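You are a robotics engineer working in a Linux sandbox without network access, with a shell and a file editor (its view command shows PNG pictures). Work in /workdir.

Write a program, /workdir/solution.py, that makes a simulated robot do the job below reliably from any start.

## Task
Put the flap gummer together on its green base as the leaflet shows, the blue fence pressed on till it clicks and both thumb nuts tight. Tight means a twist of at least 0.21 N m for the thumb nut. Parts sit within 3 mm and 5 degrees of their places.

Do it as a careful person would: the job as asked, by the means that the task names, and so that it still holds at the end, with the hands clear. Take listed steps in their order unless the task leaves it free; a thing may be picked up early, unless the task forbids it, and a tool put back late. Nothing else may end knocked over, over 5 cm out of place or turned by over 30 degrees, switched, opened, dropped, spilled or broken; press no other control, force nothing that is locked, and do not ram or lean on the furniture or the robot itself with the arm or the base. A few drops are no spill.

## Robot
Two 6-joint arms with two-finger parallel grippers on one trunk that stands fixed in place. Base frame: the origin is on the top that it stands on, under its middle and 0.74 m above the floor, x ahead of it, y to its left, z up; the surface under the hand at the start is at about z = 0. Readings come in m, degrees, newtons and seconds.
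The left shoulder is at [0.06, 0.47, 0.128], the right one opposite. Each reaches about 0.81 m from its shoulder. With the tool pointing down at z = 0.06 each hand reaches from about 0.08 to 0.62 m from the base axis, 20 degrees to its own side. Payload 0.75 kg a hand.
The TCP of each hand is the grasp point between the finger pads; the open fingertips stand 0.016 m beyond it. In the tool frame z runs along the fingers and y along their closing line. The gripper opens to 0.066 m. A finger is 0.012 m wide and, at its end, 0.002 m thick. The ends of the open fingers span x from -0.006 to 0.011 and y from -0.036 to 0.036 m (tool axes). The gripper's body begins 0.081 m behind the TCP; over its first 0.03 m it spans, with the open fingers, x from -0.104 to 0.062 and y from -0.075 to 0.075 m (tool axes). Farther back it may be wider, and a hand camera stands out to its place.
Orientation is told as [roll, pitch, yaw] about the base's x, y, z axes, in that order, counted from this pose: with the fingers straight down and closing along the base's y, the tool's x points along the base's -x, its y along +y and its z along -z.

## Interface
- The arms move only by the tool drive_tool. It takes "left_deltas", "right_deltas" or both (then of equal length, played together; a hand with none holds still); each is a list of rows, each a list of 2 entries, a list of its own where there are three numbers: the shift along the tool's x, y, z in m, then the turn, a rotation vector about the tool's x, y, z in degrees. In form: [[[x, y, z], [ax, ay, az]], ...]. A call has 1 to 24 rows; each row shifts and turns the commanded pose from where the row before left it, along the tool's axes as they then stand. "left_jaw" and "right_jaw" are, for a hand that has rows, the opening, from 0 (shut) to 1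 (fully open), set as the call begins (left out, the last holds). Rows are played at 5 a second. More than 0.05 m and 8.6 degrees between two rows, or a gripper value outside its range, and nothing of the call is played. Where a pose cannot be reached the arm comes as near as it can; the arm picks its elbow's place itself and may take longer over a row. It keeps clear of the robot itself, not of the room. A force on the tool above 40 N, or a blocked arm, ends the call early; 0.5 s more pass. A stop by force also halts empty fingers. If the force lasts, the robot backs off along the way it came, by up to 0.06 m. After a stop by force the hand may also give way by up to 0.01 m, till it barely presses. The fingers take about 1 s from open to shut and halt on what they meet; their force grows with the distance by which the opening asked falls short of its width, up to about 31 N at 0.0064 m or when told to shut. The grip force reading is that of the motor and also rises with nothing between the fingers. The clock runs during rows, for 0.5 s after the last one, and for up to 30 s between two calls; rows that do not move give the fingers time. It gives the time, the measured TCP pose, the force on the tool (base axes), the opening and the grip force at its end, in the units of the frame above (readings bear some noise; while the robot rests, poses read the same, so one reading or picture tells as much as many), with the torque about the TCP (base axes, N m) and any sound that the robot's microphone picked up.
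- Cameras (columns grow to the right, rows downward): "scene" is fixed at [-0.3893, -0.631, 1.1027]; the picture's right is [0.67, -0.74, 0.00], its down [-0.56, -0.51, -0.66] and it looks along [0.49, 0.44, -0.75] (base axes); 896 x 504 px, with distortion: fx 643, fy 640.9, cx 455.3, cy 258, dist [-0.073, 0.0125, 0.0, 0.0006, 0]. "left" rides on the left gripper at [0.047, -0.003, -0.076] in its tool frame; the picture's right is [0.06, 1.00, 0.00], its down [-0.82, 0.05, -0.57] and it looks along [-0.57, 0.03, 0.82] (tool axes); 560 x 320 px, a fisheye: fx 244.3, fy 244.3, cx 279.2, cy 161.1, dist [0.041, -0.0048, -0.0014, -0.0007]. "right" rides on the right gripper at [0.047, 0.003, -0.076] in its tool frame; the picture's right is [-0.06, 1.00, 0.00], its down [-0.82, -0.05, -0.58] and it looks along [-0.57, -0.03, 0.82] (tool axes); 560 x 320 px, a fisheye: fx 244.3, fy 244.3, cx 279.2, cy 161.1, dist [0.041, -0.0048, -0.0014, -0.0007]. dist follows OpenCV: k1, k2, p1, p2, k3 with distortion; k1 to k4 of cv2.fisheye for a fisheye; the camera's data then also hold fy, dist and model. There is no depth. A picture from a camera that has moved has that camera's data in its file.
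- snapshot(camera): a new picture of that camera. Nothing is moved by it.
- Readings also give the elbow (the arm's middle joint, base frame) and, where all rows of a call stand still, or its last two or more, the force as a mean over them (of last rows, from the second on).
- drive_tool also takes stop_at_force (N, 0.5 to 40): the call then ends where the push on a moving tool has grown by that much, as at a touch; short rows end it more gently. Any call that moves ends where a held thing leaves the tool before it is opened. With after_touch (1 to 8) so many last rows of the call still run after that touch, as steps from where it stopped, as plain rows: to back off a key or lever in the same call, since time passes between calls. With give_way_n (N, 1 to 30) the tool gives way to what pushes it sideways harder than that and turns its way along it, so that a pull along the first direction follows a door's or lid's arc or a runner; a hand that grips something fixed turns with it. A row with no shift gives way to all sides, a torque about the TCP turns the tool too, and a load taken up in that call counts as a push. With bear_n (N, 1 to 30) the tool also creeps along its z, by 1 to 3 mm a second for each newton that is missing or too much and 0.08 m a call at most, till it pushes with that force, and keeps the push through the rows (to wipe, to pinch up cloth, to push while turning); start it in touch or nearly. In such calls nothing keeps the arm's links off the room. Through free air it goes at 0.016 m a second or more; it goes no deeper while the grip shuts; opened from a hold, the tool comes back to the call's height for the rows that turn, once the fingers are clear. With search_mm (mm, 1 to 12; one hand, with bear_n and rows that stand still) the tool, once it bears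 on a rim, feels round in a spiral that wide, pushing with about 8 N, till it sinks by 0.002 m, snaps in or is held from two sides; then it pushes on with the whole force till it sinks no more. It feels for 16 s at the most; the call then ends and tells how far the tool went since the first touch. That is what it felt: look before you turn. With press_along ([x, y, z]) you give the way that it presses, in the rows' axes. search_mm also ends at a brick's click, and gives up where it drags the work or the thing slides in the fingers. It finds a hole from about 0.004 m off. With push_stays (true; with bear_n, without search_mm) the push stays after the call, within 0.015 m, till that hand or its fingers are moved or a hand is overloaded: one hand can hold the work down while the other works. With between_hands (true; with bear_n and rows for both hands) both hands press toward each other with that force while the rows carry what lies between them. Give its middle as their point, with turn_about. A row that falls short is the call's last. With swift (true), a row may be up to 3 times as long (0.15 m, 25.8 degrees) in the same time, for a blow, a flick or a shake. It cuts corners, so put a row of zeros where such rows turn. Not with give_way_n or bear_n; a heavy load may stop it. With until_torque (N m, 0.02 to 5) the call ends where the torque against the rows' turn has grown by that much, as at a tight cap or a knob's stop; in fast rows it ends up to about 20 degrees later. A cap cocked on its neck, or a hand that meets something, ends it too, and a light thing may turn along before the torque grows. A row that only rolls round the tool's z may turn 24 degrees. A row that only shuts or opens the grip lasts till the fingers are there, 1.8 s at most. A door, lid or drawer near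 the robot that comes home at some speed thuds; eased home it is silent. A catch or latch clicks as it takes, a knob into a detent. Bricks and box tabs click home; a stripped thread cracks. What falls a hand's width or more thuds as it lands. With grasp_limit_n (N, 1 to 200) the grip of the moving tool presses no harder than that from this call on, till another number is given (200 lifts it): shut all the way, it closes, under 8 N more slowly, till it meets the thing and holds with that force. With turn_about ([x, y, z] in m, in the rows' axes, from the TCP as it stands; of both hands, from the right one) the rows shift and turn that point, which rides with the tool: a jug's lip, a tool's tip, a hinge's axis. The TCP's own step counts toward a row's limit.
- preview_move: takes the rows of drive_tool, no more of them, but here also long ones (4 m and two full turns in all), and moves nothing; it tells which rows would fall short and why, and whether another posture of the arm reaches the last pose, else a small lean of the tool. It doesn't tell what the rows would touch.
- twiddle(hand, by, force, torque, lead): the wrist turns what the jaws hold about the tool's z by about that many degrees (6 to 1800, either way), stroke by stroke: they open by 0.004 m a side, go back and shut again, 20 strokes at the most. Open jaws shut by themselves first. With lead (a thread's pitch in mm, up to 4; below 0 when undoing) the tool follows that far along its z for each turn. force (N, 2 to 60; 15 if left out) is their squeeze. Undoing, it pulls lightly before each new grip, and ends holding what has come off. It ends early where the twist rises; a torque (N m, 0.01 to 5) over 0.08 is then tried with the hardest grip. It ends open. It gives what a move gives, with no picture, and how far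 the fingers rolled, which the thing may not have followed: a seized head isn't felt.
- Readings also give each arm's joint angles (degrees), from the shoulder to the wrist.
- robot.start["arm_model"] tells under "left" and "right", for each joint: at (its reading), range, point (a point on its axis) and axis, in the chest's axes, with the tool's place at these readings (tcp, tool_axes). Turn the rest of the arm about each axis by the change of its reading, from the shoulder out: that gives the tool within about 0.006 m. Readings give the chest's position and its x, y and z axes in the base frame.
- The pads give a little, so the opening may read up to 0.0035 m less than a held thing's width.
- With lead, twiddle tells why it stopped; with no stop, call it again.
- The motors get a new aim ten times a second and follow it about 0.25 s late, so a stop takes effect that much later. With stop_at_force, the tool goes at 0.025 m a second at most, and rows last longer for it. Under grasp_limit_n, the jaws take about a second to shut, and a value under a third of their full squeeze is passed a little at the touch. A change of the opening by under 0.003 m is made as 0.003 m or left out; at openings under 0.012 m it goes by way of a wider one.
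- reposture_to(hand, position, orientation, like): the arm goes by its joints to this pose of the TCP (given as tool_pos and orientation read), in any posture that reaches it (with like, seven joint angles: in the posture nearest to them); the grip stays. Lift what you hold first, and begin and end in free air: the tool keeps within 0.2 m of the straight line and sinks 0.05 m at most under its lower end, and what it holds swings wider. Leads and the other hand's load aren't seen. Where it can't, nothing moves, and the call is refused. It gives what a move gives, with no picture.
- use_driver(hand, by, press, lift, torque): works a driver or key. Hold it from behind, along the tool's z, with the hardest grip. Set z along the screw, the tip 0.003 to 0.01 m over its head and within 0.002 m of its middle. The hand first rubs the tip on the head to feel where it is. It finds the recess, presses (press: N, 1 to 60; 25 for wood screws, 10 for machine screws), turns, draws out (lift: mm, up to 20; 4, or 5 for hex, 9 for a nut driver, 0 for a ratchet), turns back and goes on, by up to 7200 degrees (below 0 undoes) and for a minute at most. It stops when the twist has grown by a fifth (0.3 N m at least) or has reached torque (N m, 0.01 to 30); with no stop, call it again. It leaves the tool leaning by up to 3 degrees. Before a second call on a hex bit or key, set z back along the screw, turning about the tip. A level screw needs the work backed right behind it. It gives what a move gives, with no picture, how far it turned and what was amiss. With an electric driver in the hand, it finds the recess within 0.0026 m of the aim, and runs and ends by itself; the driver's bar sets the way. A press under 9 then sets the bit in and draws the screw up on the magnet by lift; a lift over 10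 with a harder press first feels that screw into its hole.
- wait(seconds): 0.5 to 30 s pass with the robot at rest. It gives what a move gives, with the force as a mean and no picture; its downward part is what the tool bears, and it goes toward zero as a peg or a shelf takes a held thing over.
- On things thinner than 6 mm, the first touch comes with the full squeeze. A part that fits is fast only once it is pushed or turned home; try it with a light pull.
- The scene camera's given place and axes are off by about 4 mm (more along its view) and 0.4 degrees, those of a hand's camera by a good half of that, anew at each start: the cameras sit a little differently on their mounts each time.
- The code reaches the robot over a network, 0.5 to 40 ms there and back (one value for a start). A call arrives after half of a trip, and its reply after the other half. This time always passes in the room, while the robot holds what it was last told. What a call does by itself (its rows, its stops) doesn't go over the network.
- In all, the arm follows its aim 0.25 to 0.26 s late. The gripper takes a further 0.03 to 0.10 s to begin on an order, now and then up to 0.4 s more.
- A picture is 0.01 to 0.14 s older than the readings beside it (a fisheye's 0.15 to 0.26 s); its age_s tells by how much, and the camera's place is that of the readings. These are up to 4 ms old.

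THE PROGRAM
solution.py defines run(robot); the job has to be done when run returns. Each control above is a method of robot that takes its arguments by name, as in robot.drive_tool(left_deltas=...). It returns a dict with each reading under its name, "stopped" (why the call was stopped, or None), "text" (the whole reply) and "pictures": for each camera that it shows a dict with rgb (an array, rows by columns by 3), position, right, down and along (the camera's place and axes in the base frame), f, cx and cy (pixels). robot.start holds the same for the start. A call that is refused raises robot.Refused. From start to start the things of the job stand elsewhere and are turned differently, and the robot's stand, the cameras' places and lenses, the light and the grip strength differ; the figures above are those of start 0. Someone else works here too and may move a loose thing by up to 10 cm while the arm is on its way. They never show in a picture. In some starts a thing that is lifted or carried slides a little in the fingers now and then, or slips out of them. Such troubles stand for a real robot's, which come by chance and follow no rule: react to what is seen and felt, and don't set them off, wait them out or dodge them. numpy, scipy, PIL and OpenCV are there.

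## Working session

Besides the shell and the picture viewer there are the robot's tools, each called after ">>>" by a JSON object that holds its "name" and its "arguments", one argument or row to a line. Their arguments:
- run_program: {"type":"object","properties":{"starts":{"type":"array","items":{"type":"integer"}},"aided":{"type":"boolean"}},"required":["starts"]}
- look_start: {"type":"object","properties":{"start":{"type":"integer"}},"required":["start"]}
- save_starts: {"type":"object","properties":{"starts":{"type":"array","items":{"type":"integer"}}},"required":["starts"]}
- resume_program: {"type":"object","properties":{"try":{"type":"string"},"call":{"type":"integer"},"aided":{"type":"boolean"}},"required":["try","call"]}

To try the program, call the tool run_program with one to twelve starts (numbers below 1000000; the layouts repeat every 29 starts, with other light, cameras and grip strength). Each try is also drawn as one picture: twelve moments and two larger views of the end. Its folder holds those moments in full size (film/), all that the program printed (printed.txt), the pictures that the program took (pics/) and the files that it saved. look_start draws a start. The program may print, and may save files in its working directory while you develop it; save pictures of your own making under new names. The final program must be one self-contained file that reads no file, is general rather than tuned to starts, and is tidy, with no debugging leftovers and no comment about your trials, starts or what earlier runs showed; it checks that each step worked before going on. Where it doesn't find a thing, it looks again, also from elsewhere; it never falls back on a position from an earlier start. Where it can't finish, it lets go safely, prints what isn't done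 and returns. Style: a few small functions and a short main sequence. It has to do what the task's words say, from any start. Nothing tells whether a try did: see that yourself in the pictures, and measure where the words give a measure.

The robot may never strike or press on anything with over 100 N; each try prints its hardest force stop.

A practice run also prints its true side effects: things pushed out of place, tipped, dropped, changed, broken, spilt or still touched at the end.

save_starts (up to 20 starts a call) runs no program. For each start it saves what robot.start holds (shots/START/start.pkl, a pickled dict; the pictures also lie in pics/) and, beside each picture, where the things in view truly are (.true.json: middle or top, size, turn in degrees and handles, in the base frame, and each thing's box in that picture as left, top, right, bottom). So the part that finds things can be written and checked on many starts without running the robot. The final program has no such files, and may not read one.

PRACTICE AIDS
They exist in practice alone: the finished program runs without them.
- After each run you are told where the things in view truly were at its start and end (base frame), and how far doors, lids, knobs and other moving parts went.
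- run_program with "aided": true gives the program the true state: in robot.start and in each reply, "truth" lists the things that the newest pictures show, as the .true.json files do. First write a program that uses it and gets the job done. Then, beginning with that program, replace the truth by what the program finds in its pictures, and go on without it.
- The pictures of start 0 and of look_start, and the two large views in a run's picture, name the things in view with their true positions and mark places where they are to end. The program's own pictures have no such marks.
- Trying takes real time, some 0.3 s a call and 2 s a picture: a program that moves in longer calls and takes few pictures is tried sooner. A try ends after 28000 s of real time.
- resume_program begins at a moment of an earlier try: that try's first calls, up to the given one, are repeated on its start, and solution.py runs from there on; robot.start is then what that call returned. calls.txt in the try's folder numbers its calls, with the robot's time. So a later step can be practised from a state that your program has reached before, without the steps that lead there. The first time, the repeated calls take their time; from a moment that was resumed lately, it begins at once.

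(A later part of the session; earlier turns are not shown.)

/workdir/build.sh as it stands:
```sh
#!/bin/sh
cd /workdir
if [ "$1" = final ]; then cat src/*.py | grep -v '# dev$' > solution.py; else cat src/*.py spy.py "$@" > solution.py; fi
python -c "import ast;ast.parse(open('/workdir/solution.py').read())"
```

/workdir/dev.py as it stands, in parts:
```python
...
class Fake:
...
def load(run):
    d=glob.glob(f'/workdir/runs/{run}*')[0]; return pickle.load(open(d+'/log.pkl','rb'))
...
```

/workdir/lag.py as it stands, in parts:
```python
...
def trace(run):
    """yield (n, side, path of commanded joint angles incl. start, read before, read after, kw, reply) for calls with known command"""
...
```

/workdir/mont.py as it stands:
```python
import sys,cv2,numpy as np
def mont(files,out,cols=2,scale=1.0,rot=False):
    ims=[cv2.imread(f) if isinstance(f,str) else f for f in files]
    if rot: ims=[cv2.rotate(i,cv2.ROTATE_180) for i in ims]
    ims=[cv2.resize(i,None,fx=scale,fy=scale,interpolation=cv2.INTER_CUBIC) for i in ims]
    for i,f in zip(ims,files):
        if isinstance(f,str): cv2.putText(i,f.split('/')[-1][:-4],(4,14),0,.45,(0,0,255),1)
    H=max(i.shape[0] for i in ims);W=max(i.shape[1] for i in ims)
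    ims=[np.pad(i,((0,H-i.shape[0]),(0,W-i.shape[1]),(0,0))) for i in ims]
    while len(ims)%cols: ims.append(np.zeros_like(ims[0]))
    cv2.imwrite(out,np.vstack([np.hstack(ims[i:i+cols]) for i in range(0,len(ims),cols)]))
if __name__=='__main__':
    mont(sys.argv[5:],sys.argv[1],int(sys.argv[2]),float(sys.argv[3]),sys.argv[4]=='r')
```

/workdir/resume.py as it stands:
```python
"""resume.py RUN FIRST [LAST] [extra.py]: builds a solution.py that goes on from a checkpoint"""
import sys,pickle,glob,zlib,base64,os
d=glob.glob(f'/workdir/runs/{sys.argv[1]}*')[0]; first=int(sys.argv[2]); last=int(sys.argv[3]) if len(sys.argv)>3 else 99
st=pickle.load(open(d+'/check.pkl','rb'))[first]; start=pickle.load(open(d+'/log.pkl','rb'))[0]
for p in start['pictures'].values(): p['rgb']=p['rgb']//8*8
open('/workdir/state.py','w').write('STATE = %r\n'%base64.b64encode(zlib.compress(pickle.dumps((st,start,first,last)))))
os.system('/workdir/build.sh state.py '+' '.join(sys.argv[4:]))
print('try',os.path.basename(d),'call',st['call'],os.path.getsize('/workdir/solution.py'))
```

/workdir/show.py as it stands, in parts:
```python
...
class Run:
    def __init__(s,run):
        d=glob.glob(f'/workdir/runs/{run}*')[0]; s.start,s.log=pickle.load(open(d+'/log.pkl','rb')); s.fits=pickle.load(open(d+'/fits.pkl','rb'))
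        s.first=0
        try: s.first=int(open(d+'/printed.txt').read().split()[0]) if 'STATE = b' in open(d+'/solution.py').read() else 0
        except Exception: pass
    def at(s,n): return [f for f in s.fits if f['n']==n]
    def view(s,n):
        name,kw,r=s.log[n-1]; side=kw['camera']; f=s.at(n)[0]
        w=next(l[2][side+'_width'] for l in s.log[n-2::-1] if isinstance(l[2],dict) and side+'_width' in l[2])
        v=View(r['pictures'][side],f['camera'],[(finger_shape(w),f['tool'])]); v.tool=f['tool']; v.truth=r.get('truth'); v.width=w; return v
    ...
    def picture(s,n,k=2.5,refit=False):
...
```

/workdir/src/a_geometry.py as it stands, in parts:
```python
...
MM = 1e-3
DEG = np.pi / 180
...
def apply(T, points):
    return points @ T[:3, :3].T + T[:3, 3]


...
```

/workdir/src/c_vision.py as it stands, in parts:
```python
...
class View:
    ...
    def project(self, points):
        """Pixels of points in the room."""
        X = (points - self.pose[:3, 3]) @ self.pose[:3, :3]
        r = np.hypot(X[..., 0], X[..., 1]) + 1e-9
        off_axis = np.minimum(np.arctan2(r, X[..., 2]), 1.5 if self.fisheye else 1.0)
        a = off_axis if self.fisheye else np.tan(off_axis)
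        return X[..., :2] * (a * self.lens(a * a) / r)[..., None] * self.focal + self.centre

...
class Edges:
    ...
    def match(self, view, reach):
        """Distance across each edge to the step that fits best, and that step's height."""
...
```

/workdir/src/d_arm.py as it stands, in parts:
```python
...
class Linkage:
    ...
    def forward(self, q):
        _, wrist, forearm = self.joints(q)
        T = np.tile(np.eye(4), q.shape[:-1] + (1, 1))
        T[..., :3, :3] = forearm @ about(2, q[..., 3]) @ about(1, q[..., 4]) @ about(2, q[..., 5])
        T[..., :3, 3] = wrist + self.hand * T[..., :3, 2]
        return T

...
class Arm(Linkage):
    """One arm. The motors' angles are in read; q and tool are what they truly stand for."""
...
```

```bash
cd /workdir && cat > x5.py <<'E'
from lag import *
def jt(a,q,r,side):
    T=a.forward(q); Ts=a.forward(q+np.eye(6)*1e-5)
    v=(Ts[:,:3,3]-T[:3,3])/1e-5; w=Rotation.from_matrix(Ts[:,:3,:3]@T[:3,:3].T).as_rotvec()/1e-5
    return v@np.array(r[side+'_contact_force'])+w@np.array(r[side+'_wrist_torque'])
for run in ['016_start0','016_start1','016_start22','016_start12','016_start6','016_start19']:
    st,log=load(run); rb=Fake(st); arms={h:Arm(rb,h) for h in('left','right')}
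    tr=trace(run)
    for side in ('left','right'):
        rows=[(q[-1]-a,a,jt(arms[side],a,r,side),kw.get(side+'_deltas',[[[1]]])[-1][0]==[0,0,0]) for n,s,q,b,a,kw,r in tr if s==side]
        if len(rows)<40: continue
        lag,q,tau,held=map(np.array,zip(*rows))
        out=[]
        for j in range(6):
            A=np.c_[tau[:,j],np.ones(len(q))]
            if j==1: A=np.c_[A,np.sin(q[:,1]),np.sin(q[:,1]+q[:,2])]
            if j==2: A=np.c_[A,np.sin(q[:,1]+q[:,2])]
            c=np.linalg.lstsq(A,lag[:,j]/DEG,rcond=None)[0]
            out.append('%s sd %.2f/%.2f'%(c.round(2),(lag[:,j]/DEG-A@c).std(),(lag[:,j]/DEG).std()))
        print(run,side,len(q),'\n    '.join(['']+out))
E
python x5.py
```

```text
016_start0 left 539 
    [-0.23  0.01] sd 0.19/0.21
    [-0.22  0.03 -0.93 -0.57] sd 0.56/0.97
    [-0.22  0.73 -1.32] sd 0.37/0.57
    [-0.29 -0.04] sd 0.22/0.23
    [-0.21 -0.29] sd 0.50/0.53
    [-3.4   0.05] sd 0.28/0.36
016_start0 right 47 
    [-0.34  0.05] sd 0.28/0.30
    [-0.2   2.06  0.1  -2.76] sd 0.50/1.01
    [-0.28  0.45 -1.25] sd 0.26/0.74
    [-0.59 -0.07] sd 0.18/0.24
    [-0.23  0.02] sd 0.46/0.50
    [-5.34  0.05] sd 0.35/0.45
016_start1 left 180 
    [-0.23  0.29] sd 0.31/0.32
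    [-0.25  2.07 -0.48 -3.02] sd 0.49/0.69
    [-0.19 -0.36 -0.08] sd 0.38/0.46
    [-0.4  -0.07] sd 0.17/0.17
    [-0.06 -0.14] sd 0.33/0.34
    [-4.15 -0.16] sd 0.25/0.30
016_start1 right 133 
    [-0.45 -0.08] sd 0.26/0.28
    [-0.24  1.23 -0.48 -2.05] sd 0.53/0.69
    [-0.27  0.49 -1.04] sd 0.35/0.54
    [0.04 0.02] sd 0.14/0.14
    [-0.03 -0.04] sd 0.30/0.30
    [-3.07 -0.  ] sd 0.24/0.30
016_start22 left 483 
    [-0.22  0.01] sd 0.20/0.21
    [-0.24  0.98 -0.56 -1.6 ] sd 0.48/0.68
    [-0.24  0.35 -0.84] sd 0.36/0.48
    [-0.18 -0.06] sd 0.18/0.18
    [-0.1  -0.25] sd 0.38/0.39
    [-4.31  0.16] sd 0.30/0.38
016_start22 right 49 
    [-0.23  0.06] sd 0.22/0.23
    [-0.23  4.27 -0.8  -4.98] sd 0.54/0.78
    [-0.23 -1.16  0.97] sd 0.29/0.45
    [-0.17  0.04] sd 0.12/0.12
    [-0.02 -0.29] sd 0.24/0.24
    [-4.08 -0.  ] sd 0.24/0.33
016_start12 left 180 
    [-0.23  0.29] sd 0.31/0.32
    [-0.25  2.07 -0.48 -3.02] sd 0.49/0.69
    [-0.19 -0.36 -0.08] sd 0.38/0.46
    [-0.4  -0.07] sd 0.17/0.17
    [-0.06 -0.14] sd 0.33/0.34
    [-4.15 -0.16] sd 0.25/0.30
016_start12 right 133 
    [-0.45 -0.08] sd 0.26/0.28
    [-0.24  1.23 -0.48 -2.05] sd 0.53/0.69
    [-0.27  0.49 -1.04] sd 0.35/0.54
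    [0.04 0.02] sd 0.14/0.14
    [-0.03 -0.04] sd 0.30/0.30
    [-3.07 -0.  ] sd 0.24/0.30
016_start6 left 534 
    [-0.17  0.08] sd 0.19/0.19
    [-0.24  0.68 -1.02 -1.33] sd 0.44/0.89
    [-0.24 -0.52  0.26] sd 0.34/0.51
    [-0.48 -0.05] sd 0.22/0.23
    [-0.28 -0.38] sd 0.43/0.47
    [-2.92  0.05] sd 0.26/0.30
016_start6 right 41 
    [-0.22  0.04] sd 0.19/0.20
    [-0.13  0.59 -0.04 -1.28] sd 0.52/0.59
    [-0.33 -0.93  0.35] sd 0.33/0.58
    [-0.28  0.05] sd 0.17/0.17
    [-0.03 -0.1 ] sd 0.41/0.41
    [-5.28 -0.01] sd 0.24/0.34
016_start19 left 426 
    [-0.31  0.05] sd 0.18/0.20
    [-0.23 -1.24 -0.32  0.74] sd 0.48/0.69
    [-0.22  0.5  -1.24] sd 0.33/0.51
    [-0.55  0.02] sd 0.19/0.21
    [-0.1   0.07] sd 0.36/0.37
    [-3.1  -0.04] sd 0.23/0.32
016_start19 right 66 
    [-0.08  0.13] sd 0.24/0.24
    [-0.21  9.24 -0.87 -9.85] sd 0.47/0.56
    [-0.23  5.09 -6.05] sd 0.34/0.45
    [-0.15 -0.13] sd 0.22/0.22
    [-0.03  0.25] sd 0.28/0.28
    [-4.5   0.03] sd 0.24/0.32
```

```bash
cd /workdir && sed -i "s#glob.glob(f'/workdir/runs/{run}\*')\[0\]#f'/workdir/runs/{run}'#" dev.py show.py && sed -i "s#glob.glob(f'/workdir/runs/{sys.argv\[1\]}\*')\[0\]#f'/workdir/runs/{sys.argv[1]}'#" resume.py && ls runs | tail -8 && python - <<'E'
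from show import *
R=Run('016_start22')
ims=[]
for n in (99,149,211,378):
    v=R.view(n); f=[f for f in R.at(n) if f['bodies'][0][0]=='base'][-1]
    im=R.picture(n,5); im=cv2.rotate(im,cv2.ROTATE_180)
    for x,z in ((19,127),(-19,100)):
        for y in (72,-72):
            p=(v.project(apply(f['pose'],np.array([x,y,z-6])*MM))*5).astype(int)
            if 120<p[0]<2680 and 120<p[1]<1480:
                c=cv2.rotate(im[p[1]-120:p[1]+120,p[0]-120:p[0]+120],cv2.ROTATE_180); c=cv2.resize(c,None,fx=1.5,fy=1.5); cv2.putText(c,f'{n} {x} {y}',(4,20),0,.6,(0,255,255),2); ims.append(c)
mont(ims,'v/a.png',4)
E
```

```text
014_start4
015_start4
016_start0
016_start1
016_start12
016_start19
016_start22
016_start6
```

View /workdir/v/a.png

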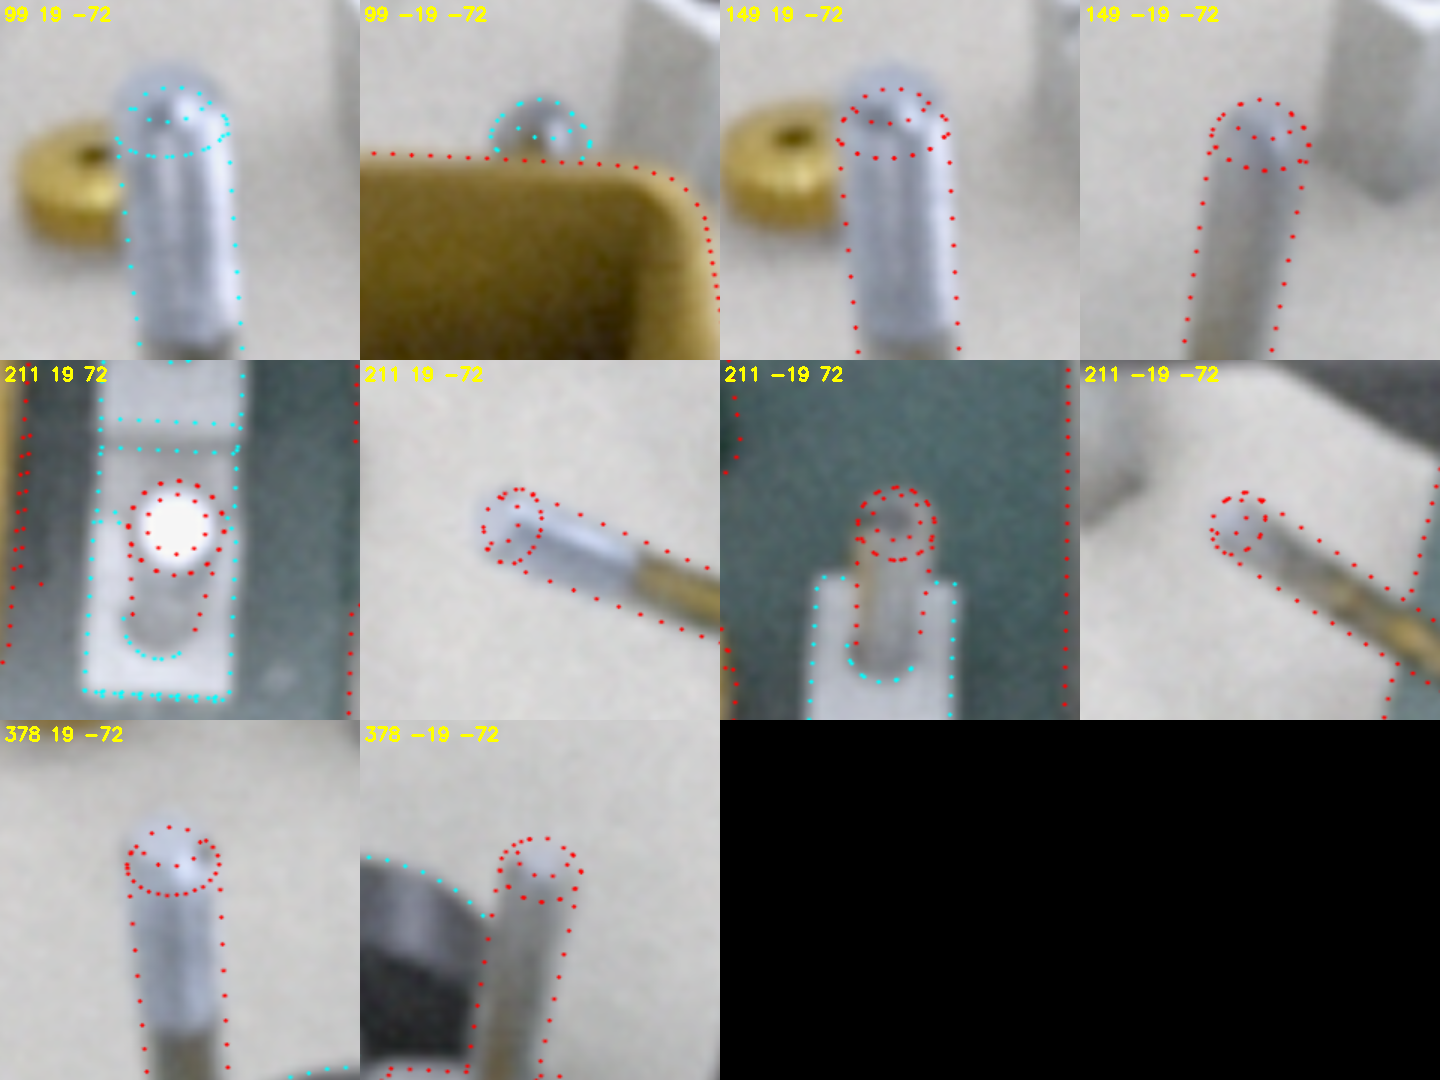

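```bash
cd /workdir && ls runs | tr '\n' ' '; echo; grep -l 'left the tool' runs/*/printed.txt; for s in 0 1 6 12 19 22; do echo == $s; grep -E 'left the tool|slipped|not where|been moved|missed|thud' runs/016_start$s/printed.txt | cut -c1-150; grep -c MOVE runs/016_start$s/printed.txt; done; grep -v '^$' runs/016_start12/printed.txt | awk '$1>=92 && $1<=106' | cut -c1-200; ls runs/016_start12; tail -5 runs/016_start12/calls.txt
```

```text
002_start1 004_start2 005_start0 006_start27 007_start0 007_start27 008_start0 008_start1 008_start12 008_start13 008_start15 008_start18 008_start19 008_start20 008_start22 008_start24 008_start25 008_start6 009_start0 010_start1 010_start6 011_start0 012_start1 012_start6 013_start4 014_start4 015_start4 016_start0 016_start1 016_start12 016_start19 016_start22 016_start6 
runs/016_start12/printed.txt
== 0
the gumming roller is not where it was
11
== 1
9
== 6
9
== 12
 102 !! drive_tool F [2.0, 2.4, 0.3] {'stopped': 'stopped in row 5 (right hand): the held thing left the tool; the commanded pose is now the measured 
the right arm stopped: stopped in row 5 (right hand): the held thing left the tool; the commanded pose is now the measured one
 402 !! drive_tool F [0.2, 0.9, 1.2] {'stopped': 'stopped in row 6 (right hand): the held thing left the tool; the commanded pose is now the measured 
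the right arm stopped: stopped in row 6 (right hand): the held thing left the tool; the commanded pose is now the measured one
the bearing block is not where it was
the bearing block is not where it was
the bearing block is not where it was
15
== 19
10
== 22
the delivery board is not where it was
17
  92   check base 0.87 part 1.00 0.81 119 [0.0 -0.6 0.9 | -0.0 0.3 -0.1]
  92 MOVE bearing block right score -7.8 relay grip [14.1 0.0 41.7 | 9.4 0.0 179.8] from [431.9 -82.8 0.4 | 0.0 0.0 47.2] to [385.3 -11.6 0.0 | 0.0 0.0 -82.0]
  95    follow 0.92 0.83 175 [-2.1 -3.9 0.1 | -0.0 -0.4 -0.6]
  97    follow 0.92 0.80 217 [-1.2 0.1 -0.2 | -0.1 -0.6 0.2]
  99    follow 0.90 0.68 236 [0.4 0.0 -0.1 | -0.2 -0.6 -0.1]
  99       trim [ 0.    0.    0.   -0.08 -0.32  0.04] [ 0.9  0.6  0.1 -0. ]
 100    grasp miss [-1.0 -0.3 -0.6 | 0.3 -0.6 -0.1]
 101    width 17.4 [-0.8 0.0 -0.9 | -0.0 -0.5 0.0]
 102 !! drive_tool F [2.0, 2.4, 0.3] {'stopped': 'stopped in row 5 (right hand): the held thing left the tool; the commanded pose is now the measured one', 'stopped in row 5 (right hand)': 'the held t
 104 MOVE bearing block right score -6.2 relay grip [19.0 0.0 41.0 | 0.0 0.0 0.0] from [292.7 -342.4 -0.7 | 0.0 0.0 70.7] to [401.0 -43.8 0.0 | 0.0 0.0 -88.8]
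calls.txt
check.pkl
film
film.png
fits.pkl
log.pkl
pics
printed.txt
solution.py
477 624.6 s drive_tool
478 624.6 s snapshot
479 629.2 s drive_tool
480 629.2 s snapshot
481 631.5 s drive_tool
```

```bash
cd /workdir && python - <<'E'
import re,glob,numpy as np
# jumps of the held pose between successive looks of one carry
for d in sorted(glob.glob('runs/016_*')):
    last=None
    for l in open(d+'/printed.txt'):
        if 'MOVE' in l: name=l.split('score')[0][10:]; last=None
        m=re.match(r'\s*(\d+)\s+(width [\d.]+|held [\d.]+ \d+) \[(.*)\]',l)
        if m:
            v=np.array([float(x) for x in m[3].replace('|','').split()])
            if last is not None and (abs(v-last)[[0,2]].max()>2.5 or abs(v-last)[4]>3.5): print(d[5:],m[1],name,m[2],(v-last).round(1))
            last=v
E
```

```text
016_start0 831 gumming roller left  held 0.85 114 [-2.8 -0.3  2.5  0.  -0.7 -0.1]
016_start0 868 gumming roller left  held 0.76 170 [-2.7 -0.4  2.8  0.   0.   0.1]
016_start1 203 bearing block left  held 0.63 156 [ 0.5  0.2 -2.7  0.2 -1.3 -0.4]
016_start1 354 gumming roller left  held 0.80 141 [ 2.6  0.3 -2.5  0.   0.8  0.3]
016_start1 448 gumming roller left  held 0.78 230 [-2.7 -0.4  5.3  0.  -0.3 -0.1]
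016_start1 488 gumming roller left  held 0.60 80 [ 2.6  0.1 -3.9  0.   1.3  0.1]
016_start1 581 gumming roller left  held 0.71 85 [-1.6  0.2 -3.6  0.   7.6  0.2]
016_start1 628 gumming roller left  held 0.80 91 [4.8 0.  0.8 0.  0.  0.2]
016_start1 681 gumming roller left  held 0.67 91 [ 0.7  0.   1.6  0.  -3.6 -0. ]
016_start1 813 gumming roller left  held 0.65 89 [ 1.3  0.  -4.4 -0.   8.   0. ]
016_start1 819 gumming roller left  held 0.70 101 [ 6.4  0.  -3.1 -0.  -0.8 -0.1]
016_start1 853 gumming roller left  held 0.89 238 [-6.   0.1  4.8 -0.   0.6 -0.5]
016_start1 876 gumming roller left  held 0.45 56 [ 0.5  0.2  0.6 -0.   3.9 -0.1]
016_start1 878 gumming roller left  held 0.66 110 [-0.4  0.  -3.1  0.   5.1  0.1]
016_start1 902 gumming roller left  held 0.81 137 [ 4.6 -0.2  0.7  0.   1.1 -0.1]
016_start1 1008 gumming roller left  held 0.81 103 [-2.5 -0.5  3.6  0.  -1.5 -0.4]
016_start1 1018 gumming roller left  held 0.85 247 [-3.   0.   2.9  0.  -2.   0.4]
016_start1 1040 gumming roller left  held 0.32 51 [-0.8 -0.4  3.3  0.1  4.2 -0. ]
016_start1 1042 gumming roller left  held 0.52 64 [-1.7 -0.1  3.5  0.   2.2 -0.2]
016_start1 1044 gumming roller left  held 0.71 88 [ 1.6  0.1 -4.4 -0.   5.7  0.1]
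016_start1 1063 gumming roller left  held 0.83 91 [ 4.7 -0.2 -0.8  0.  -1.2 -0.3]
016_start1 1084 gumming roller left  held 0.85 97 [-0.5  0.2 -4.6  0.   8.2  0.2]
016_start19 512 gumming roller left  held 0.80 228 [ 2.7 -0.3 -0.6  0.  -0.3  0.2]
016_start19 578 gumming roller left  held 0.82 112 [-1.7 -0.6  3.4  0.  -0.5 -0.2]
016_start19 689 gumming roller left  held 0.82 149 [ 2.6  0.1 -1.1  0.  -1.2  0.3]
016_start19 933 gumming roller left  held 0.29 72 [-2.6  0.8  3.2 -0.1 -0.6  0.6]
016_start19 941 gumming roller left  held 0.78 211 [-0.7 -0.8  0.9  0.1  4.   0. ]
016_start19 962 gumming roller left  held 0.85 109 [ 3.   0.1 -1.4  0.   0.2  0.3]
016_start19 1008 gumming roller left  held 0.87 181 [-0.4  0.   3.   0.  -7.1  0.4]
016_start19 1088 gumming roller left  held 0.83 144 [ 3.5  0.1 -1.1  0.  -0.2  0.2]
016_start22 243 bearing block left  held 0.58 163 [-1.   0.2  2.8  0.  -5.5 -0.3]
016_start22 247 bearing block left  held 0.65 160 [ 0.8  0.  -3.1  0.1  6.8 -0.1]
016_start22 273 bearing block left  held 0.57 160 [-0.8  0.1  2.5  0.  -5.6 -0.2]
016_start22 280 bearing block left  held 0.65 160 [ 0.8  0.1 -3.1  0.   6.9  0. ]
016_start22 304 bearing block left  held 0.34 80 [ 0.9  0.1 -1.8 -0.  -6.6  0.1]
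016_start22 307 bearing block left  held 0.65 160 [-1.1  0.   1.7  0.1  7.6 -0.1]
016_start6 213 gumming roller left  held 0.68 86 [ 0.1  0.1  3.9  0.  -2.1  0. ]
016_start6 321 gumming roller left  held 0.74 138 [-0.1  0.4  0.3 -0.1  3.6  0.1]
016_start6 913 gumming roller left  held 0.73 125 [ 2.7  0.1 -2.7 -0.   0.5 -0.2]
016_start6 1008 gumming roller left  held 0.73 143 [-3.5  0.3  1.8 -0.1  1.9 -0.1]
```

```bash
cd /workdir && grep -v '^$' runs/016_start12/printed.txt | awk '($1>=385 && $1<=485) || /^[a-zA-Z]/' | grep -v -E 'trim|held' | cut -c1-170; python - <<'E'
from dev import *
st,log=load('016_start12')
for n in (99,102,103,107,400,402,403,404,405,406,407,408,409,410,412,480):
    name,kw,r=log[n-1]
    print(n,name,r.get('t'),r.get('right_tool_pos'),r.get('right_width'),r.get('heard'),[(t['centre'],t['yaw'],t.get('tilt')) for t in r.get('truth') or [] if t['name']=='bearing block'])
E
```

```text
 385       bear 20 {} F [-2.7, -7.6, 21.0] 
 385   pressed [1.2 1.6 -0.7 | 2.5 -0.5 -0.2]
 387       bear 28 {} F [-3.0, -9.9, 30.3] 
 387   pressed [2.3 1.5 -6.4 | 3.0 -0.6 -0.1]
 392   check base 0.60 part 0.83 0.57 157 [4.0 -1.9 10.0 | 2.7 3.2 -1.4]
 392 MOVE bearing block right score -6.1 relay grip [13.0 0.0 41.0 | 0.0 0.0 180.0] from [228.8 -176.3 -0.3 | 0.0 0.0 61.0] to [209.9 4.8 62.0 | -0.0 -0.0 -93.3]
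 395    follow 0.85 0.72 158 [-1.0 -0.6 -0.8 | -0.1 -0.2 0.4]
 397    follow 0.82 0.60 193 [0.8 -0.0 1.0 | -0.0 -0.3 -0.3]
 399    follow 0.76 0.51 204 [0.5 0.3 -0.6 | -0.3 -0.7 0.1]
 400    grasp miss [-0.6 0.6 -0.5 | 0.0 -0.8 -0.1]
 401    width 17.4 [-0.6 0.0 -0.7 | 0.0 -0.8 0.0]
 409 MOVE bearing block right score -6.1 relay grip [13.0 0.0 41.0 | 0.0 0.0 180.0] from [218.1 -196.6 -0.1 | 0.0 0.0 76.8] to [209.3 -13.9 62.0 | -0.0 -0.0 -92.4]
 411    follow 0.89 0.77 164 [0.6 -1.5 -0.3 | 0.1 -0.2 1.1]
 413    follow 0.88 0.68 206 [-1.0 -0.1 -0.1 | -0.1 -0.2 -0.4]
 415    follow 0.76 0.48 207 [0.7 -0.0 0.1 | -0.1 -0.4 0.0]
 417    grasp miss [0.2 0.0 0.5 | 0.1 0.1 -0.1]
 418    width 17.4 [1.1 0.0 0.4 | 0.0 0.3 0.0]
 424    lowered -2 [-0.7 1.1 9.2 | 0.3 0.8 -0.1] F [-1.5, -3.0, 17.5] 
 427 MOVE bearing block left score -0.0 seat grip [13.0 0.0 41.0 | 0.0 0.0 180.0] from [210.4 -13.2 69.2 | -0.0 -0.0 -92.4] to [266.9 70.7 48.5 | 0.0 0.0 -0.1]
 430    follow 0.23 0.03 43 [-1.4 -2.1 -0.2 | 0.3 -0.1 6.6]
 430    follow 0.22 0.04 40 [9.2 -0.9 -0.9 | 0.3 0.0 6.5]
the bearing block is not where it was
 439 MOVE bearing block right score -6.1 relay grip [13.0 0.0 41.0 | 0.0 0.0 180.0] from [428.4 -81.9 0.7 | 0.0 0.0 45.9] to [210.3 -2.9 62.0 | -0.0 -0.0 -98.9]
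 441    follow 0.89 0.79 166 [-0.2 -4.5 -1.2 | 0.1 -0.2 -0.9]
 443    follow 0.84 0.74 199 [-0.6 -0.3 -0.1 | -0.1 -0.4 0.3]
 445    follow 0.85 0.65 233 [0.2 -0.0 -0.3 | -0.2 -0.5 -0.1]
 448    grasp miss [-1.1 0.2 -0.6 | 0.0 -1.0 0.0]
 449    width 17.4 [-0.9 0.0 0.8 | 0.0 -1.0 0.0]
 455    lowered -2 [-2.0 -0.2 11.2 | -0.0 1.1 0.1] F [-2.1, -3.3, 19.1] 
 458 MOVE bearing block left score -0.0 seat grip [13.0 0.0 41.0 | 0.0 0.0 180.0] from [210.4 -0.9 71.2 | -0.0 -0.0 -98.8] to [266.9 70.7 48.5 | 0.0 0.0 -0.1]
 461    follow 0.11 0.02 31 [0.1 -5.0 3.3 | 0.1 0.1 5.5]
 461    follow 0.11 0.03 21 [-0.3 -5.1 4.7 | -0.1 0.1 5.9]
the bearing block is not where it was
 478 MOVE bearing block right score -8.3 relay grip [0.0 4.0 33.1 | -4.7 4.7 89.9] from [486.0 -209.7 -0.1 | 0.0 0.0 86.9] to [210.1 -11.9 62.0 | 0.0 0.0 -69.8]
 480    follow 0.10 0.41 30 [5.0 -1.5 2.5 | 0.1 0.2 -3.5]
 480    follow 0.22 0.54 63 [6.4 -11.0 10.7 | -0.1 0.1 -0.2]
the bearing block is not where it was
Traceback (most recent call last):
cpu 83 calls 481
99 snapshot None None None None [([0.292, -0.341, 0.018], -19.0, 0), ([0.426, -0.082, 0.018], 137.0, 0), ([0.226, -0.174, 0.018], 151.0, 0), ([0.176, -0.324, 0.018], -6.0, 0)]
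102 drive_tool 176.3 [0.4178, -0.0926, 0.0867] 0.0 None [([0.292, -0.341, 0.018], -19.0, 0), ([0.426, -0.082, 0.018], 136.0, 0), ([0.226, -0.174, 0.018], 151.0, 0), ([0.176, -0.324, 0.018], -6.0, 0)]
103 drive_tool 177.8 [0.4172, -0.094, 0.0866] 0.04 None [([0.292, -0.341, 0.018], -19.0, 0), ([0.426, -0.082, 0.018], 136.0, 0), ([0.226, -0.174, 0.018], 151.0, 0), ([0.176, -0.324, 0.018], -6.0, 0)]
107 snapshot None None None None [([0.292, -0.341, 0.018], -19.0, 0), ([0.426, -0.082, 0.018], 136.0, 0), ([0.226, -0.174, 0.018], 151.0, 0), ([0.176, -0.324, 0.018], -6.0, 0)]
400 drive_tool 494.3 [0.2214, -0.1859, 0.0397] 0.0355 None [([0.262, 0.073, 0.03], 90.0, 0), ([0.426, -0.082, 0.018], 136.0, 0), ([0.226, -0.174, 0.018], 151.0, 0), ([0.262, -0.072, 0.03], 90.0, 0)]
402 drive_tool 497.7 [0.2206, -0.1867, 0.0974] 0.0 None [([0.262, 0.073, 0.03], 90.0, 0), ([0.426, -0.082, 0.018], 136.0, 0), ([0.217, -0.194, 0.018], 168.0, 0), ([0.262, -0.072, 0.03], 90.0, 0)]
403 drive_tool 499.3 [0.2211, -0.187, 0.0973] 0.04 None [([0.262, 0.073, 0.03], 90.0, 0), ([0.426, -0.082, 0.018], 136.0, 0), ([0.217, -0.194, 0.018], 168.0, 0), ([0.262, -0.072, 0.03], 90.0, 0)]
404 drive_tool 501.4 [0.2221, -0.1859, 0.1608] 0.04 None [([0.262, 0.073, 0.03], 90.0, 0), ([0.426, -0.082, 0.018], 136.0, 0), ([0.217, -0.194, 0.018], 168.0, 0), ([0.262, -0.072, 0.03], 90.0, 0)]
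405 reposture_to 502.2 [0.2222, -0.186, 0.1612] 0.04 None [([0.262, 0.073, 0.03], 90.0, 0), ([0.426, -0.082, 0.018], 136.0, 0), ([0.217, -0.194, 0.018], 168.0, 0), ([0.262, -0.072, 0.03], 90.0, 0)]
406 drive_tool 507.3 [0.3645, -0.1799, 0.2303] 0.0659 None [([0.262, 0.073, 0.03], 90.0, 0), ([0.426, -0.082, 0.018], 136.0, 0), ([0.217, -0.194, 0.018], 168.0, 0), ([0.262, -0.072, 0.03], 90.0, 0)]
407 snapshot None None None None [([0.262, 0.073, 0.03], 90.0, 0), ([0.426, -0.082, 0.018], 136.0, 0), ([0.217, -0.194, 0.018], 168.0, 0), ([0.262, -0.072, 0.03], 90.0, 0)]
408 drive_tool 509.1 [0.2393, -0.1785, 0.2305] 0.0659 None [([0.262, 0.073, 0.03], 90.0, 0), ([0.426, -0.082, 0.018], 136.0, 0), ([0.217, -0.194, 0.018], 168.0, 0), ([0.262, -0.072, 0.03], 90.0, 0)]
409 snapshot None None None None [([0.262, 0.073, 0.03], 90.0, 0), ([0.426, -0.082, 0.018], 136.0, 0), ([0.217, -0.194, 0.018], 168.0, 0), ([0.262, -0.072, 0.03], 90.0, 0)]
410 drive_tool 517.6 [0.2149, -0.207, 0.1001] 0.0359 None [([0.262, 0.073, 0.03], 90.0, 0), ([0.426, -0.082, 0.018], 136.0, 0), ([0.217, -0.194, 0.018], 168.0, 0), ([0.262, -0.072, 0.03], 90.0, 0)]
412 drive_tool 519.7 [0.216, -0.2073, 0.0648] 0.0359 None [([0.262, 0.073, 0.03], 90.0, 0), ([0.426, -0.082, 0.018], 136.0, 0), ([0.217, -0.194, 0.018], 168.0, 0), ([0.262, -0.072, 0.03], 90.0, 0)]
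480 snapshot None None None None [([0.263, 0.073, 0.03], 90.0, 0), ([0.146, -0.048, 0.015], 0.0, 86), ([0.123, -0.079, 0.009], -15.0, 90), ([0.263, -0.072, 0.03], 89.0, 0)]
```

View /workdir/runs/016_start12/film.png

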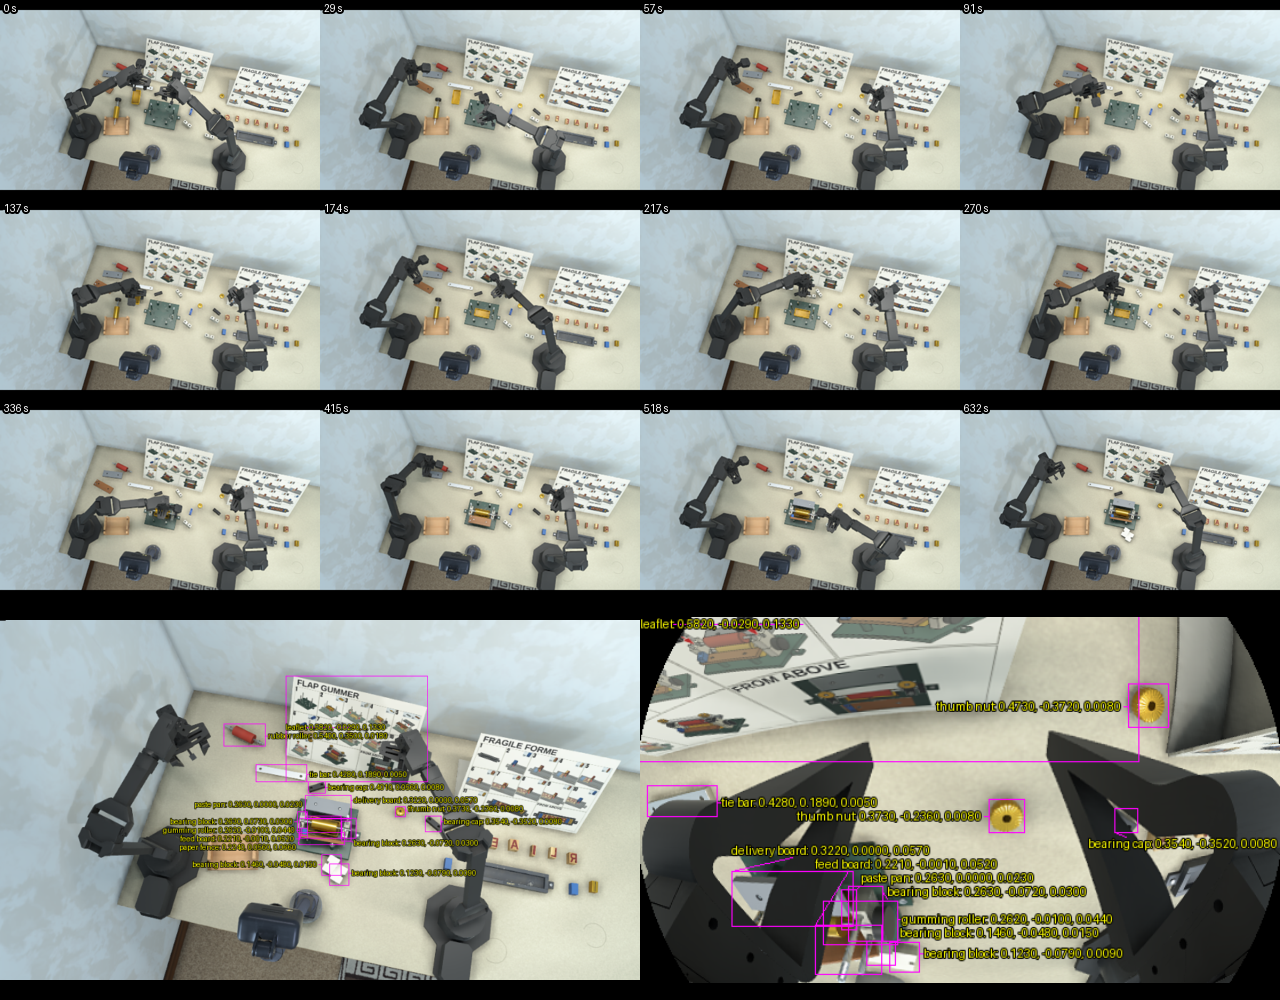

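```bash
cd /workdir && grep -v '^$' runs/016_start12/printed.txt | awk '($1>=378 && $1<=386)' | grep -v -E 'trim|held' | cut -c1-170; grep -v '^$' runs/016_start22/printed.txt | awk '($1==240||$1==270||$1==698)' | cut -c1-170; python - <<'E'
from dev import *
st,log=load('016_start22')
for n in (501,539,696,698):
    name,kw,r=log[n-1]
    print(n,name,[(t['name'][:5],t['centre'],t['yaw'],t.get('tilt')) for t in r.get('truth') or [] if t['name'] in('bearing block','gumming roller','feed board','paper fence') and t['centre'][2]>.025])
print([t for t in r['truth'] if 'base' in t['name']])
E
python show.py c 016_start22 698 240
```

```text
 378    base 0.79 491 [0.0 0.1 0.0 | 0.1 0.0 0.0]
 378   over entry [0.1 0.4 7.8 | 0.0 -0.4 0.1]
 379   dipped [-0.0 0.3 -3.4 | -0.7 -0.1 -0.0] F [0.3, -2.0, 0.7] 
 380    lowered -2 [1.0 0.9 -1.5 | 0.1 -0.3 -0.0] F [2.8, 11.7, 0.2] 
 382    base 0.77 502 [0.1 -0.4 -0.0 | -0.0 0.0 -0.1]
 382   in seat [1.2 0.7 4.2 | 0.3 -0.1 0.1]
 383 !! drive_tool F [-0.7, 2.3, 11.1] {'heard': 'snap'}
 383       bear 10 {} F [-0.7, 2.3, 11.1] {'heard': 'snap'}
 383   pressed [1.0 1.1 -0.3 | 1.4 -0.2 -0.1]
 385       bear 20 {} F [-2.7, -7.6, 21.0] 
 385   pressed [1.2 1.6 -0.7 | 2.5 -0.5 -0.2]
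 240    held 0.69 90 [0.1 0.1 -3.9 | -0.0 -1.0 0.2]
 240    held wide 0.81 132 [0.9 0.1 -5.4 | -0.0 -6.7 0.0]
 240    base 0.71 521 [0.3 1.6 -0.0 | 0.3 -0.3 0.0]
 240   in seat [-3.8 -0.7 3.5 | -0.3 7.5 0.0]
 270    held 0.65 85 [0.0 0.1 -3.8 | -0.0 -0.9 0.1]
 270    held wide 0.81 129 [0.9 0.1 -5.4 | -0.1 -6.7 0.1]
 270    base 0.74 546 [0.2 1.4 0.4 | 0.2 -0.4 0.0]
 270   in seat [-3.5 -0.5 3.5 | -0.0 7.6 0.0]
 698    held 0.57 121 [0.9 0.0 -2.7 | 0.0 0.9 -0.0]
 698    held wide 0.38 89 [2.2 -0.0 0.0 | -0.0 4.3 0.0]
 698    base 0.69 457 [0.4 1.5 -0.6 | -0.1 0.1 -0.1]
 698   in seat [-0.2 0.7 3.8 | 0.1 -0.0 -0.2]
501 snapshot [('beari', [0.313, 0.222, 0.03], 90.0, 0), ('beari', [0.313, 0.077, 0.03], 90.0, 0), ('gummi', [0.312, 0.14, 0.044], -90.0, 8), ('feed ', [0.252, 0.149, 0.062], -91.0, 0), ('paper', [0.253, 0.207, 0.07], -91.0, 0)]
539 snapshot [('beari', [0.313, 0.222, 0.03], 90.0, 0), ('beari', [0.313, 0.077, 0.03], 90.0, 0), ('beari', [0.313, 0.222, 0.067], -91.0, 0), ('gummi', [0.312, 0.14, 0.044], -90.0, 8), ('feed ', [0.252, 0.149, 0.062], -91.0, 0), ('paper', [0.253, 0.207, 0.07], -91.0, 0)]
696 drive_tool [('beari', [0.313, 0.222, 0.03], 90.0, 0), ('beari', [0.313, 0.077, 0.03], 90.0, 0), ('beari', [0.313, 0.222, 0.067], -91.0, 0), ('beari', [0.312, 0.077, 0.069], -90.0, 1), ('gummi', [0.312, 0.14, 0.044], -90.0, 7), ('feed ', [0.252, 0.149, 0.062], -91.0, 0), ('paper', [0.253, 0.207, 0.07], -91.0, 0)]
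698 snapshot [('beari', [0.313, 0.222, 0.03], 90.0, 0), ('beari', [0.313, 0.077, 0.03], 90.0, 0), ('beari', [0.313, 0.222, 0.067], -91.0, 0), ('beari', [0.312, 0.078, 0.069], -90.0, 2), ('gummi', [0.312, 0.14, 0.044], -90.0, 7), ('feed ', [0.252, 0.149, 0.062], -91.0, 0), ('paper', [0.253, 0.207, 0.07], -91.0, 0)]
[]
```

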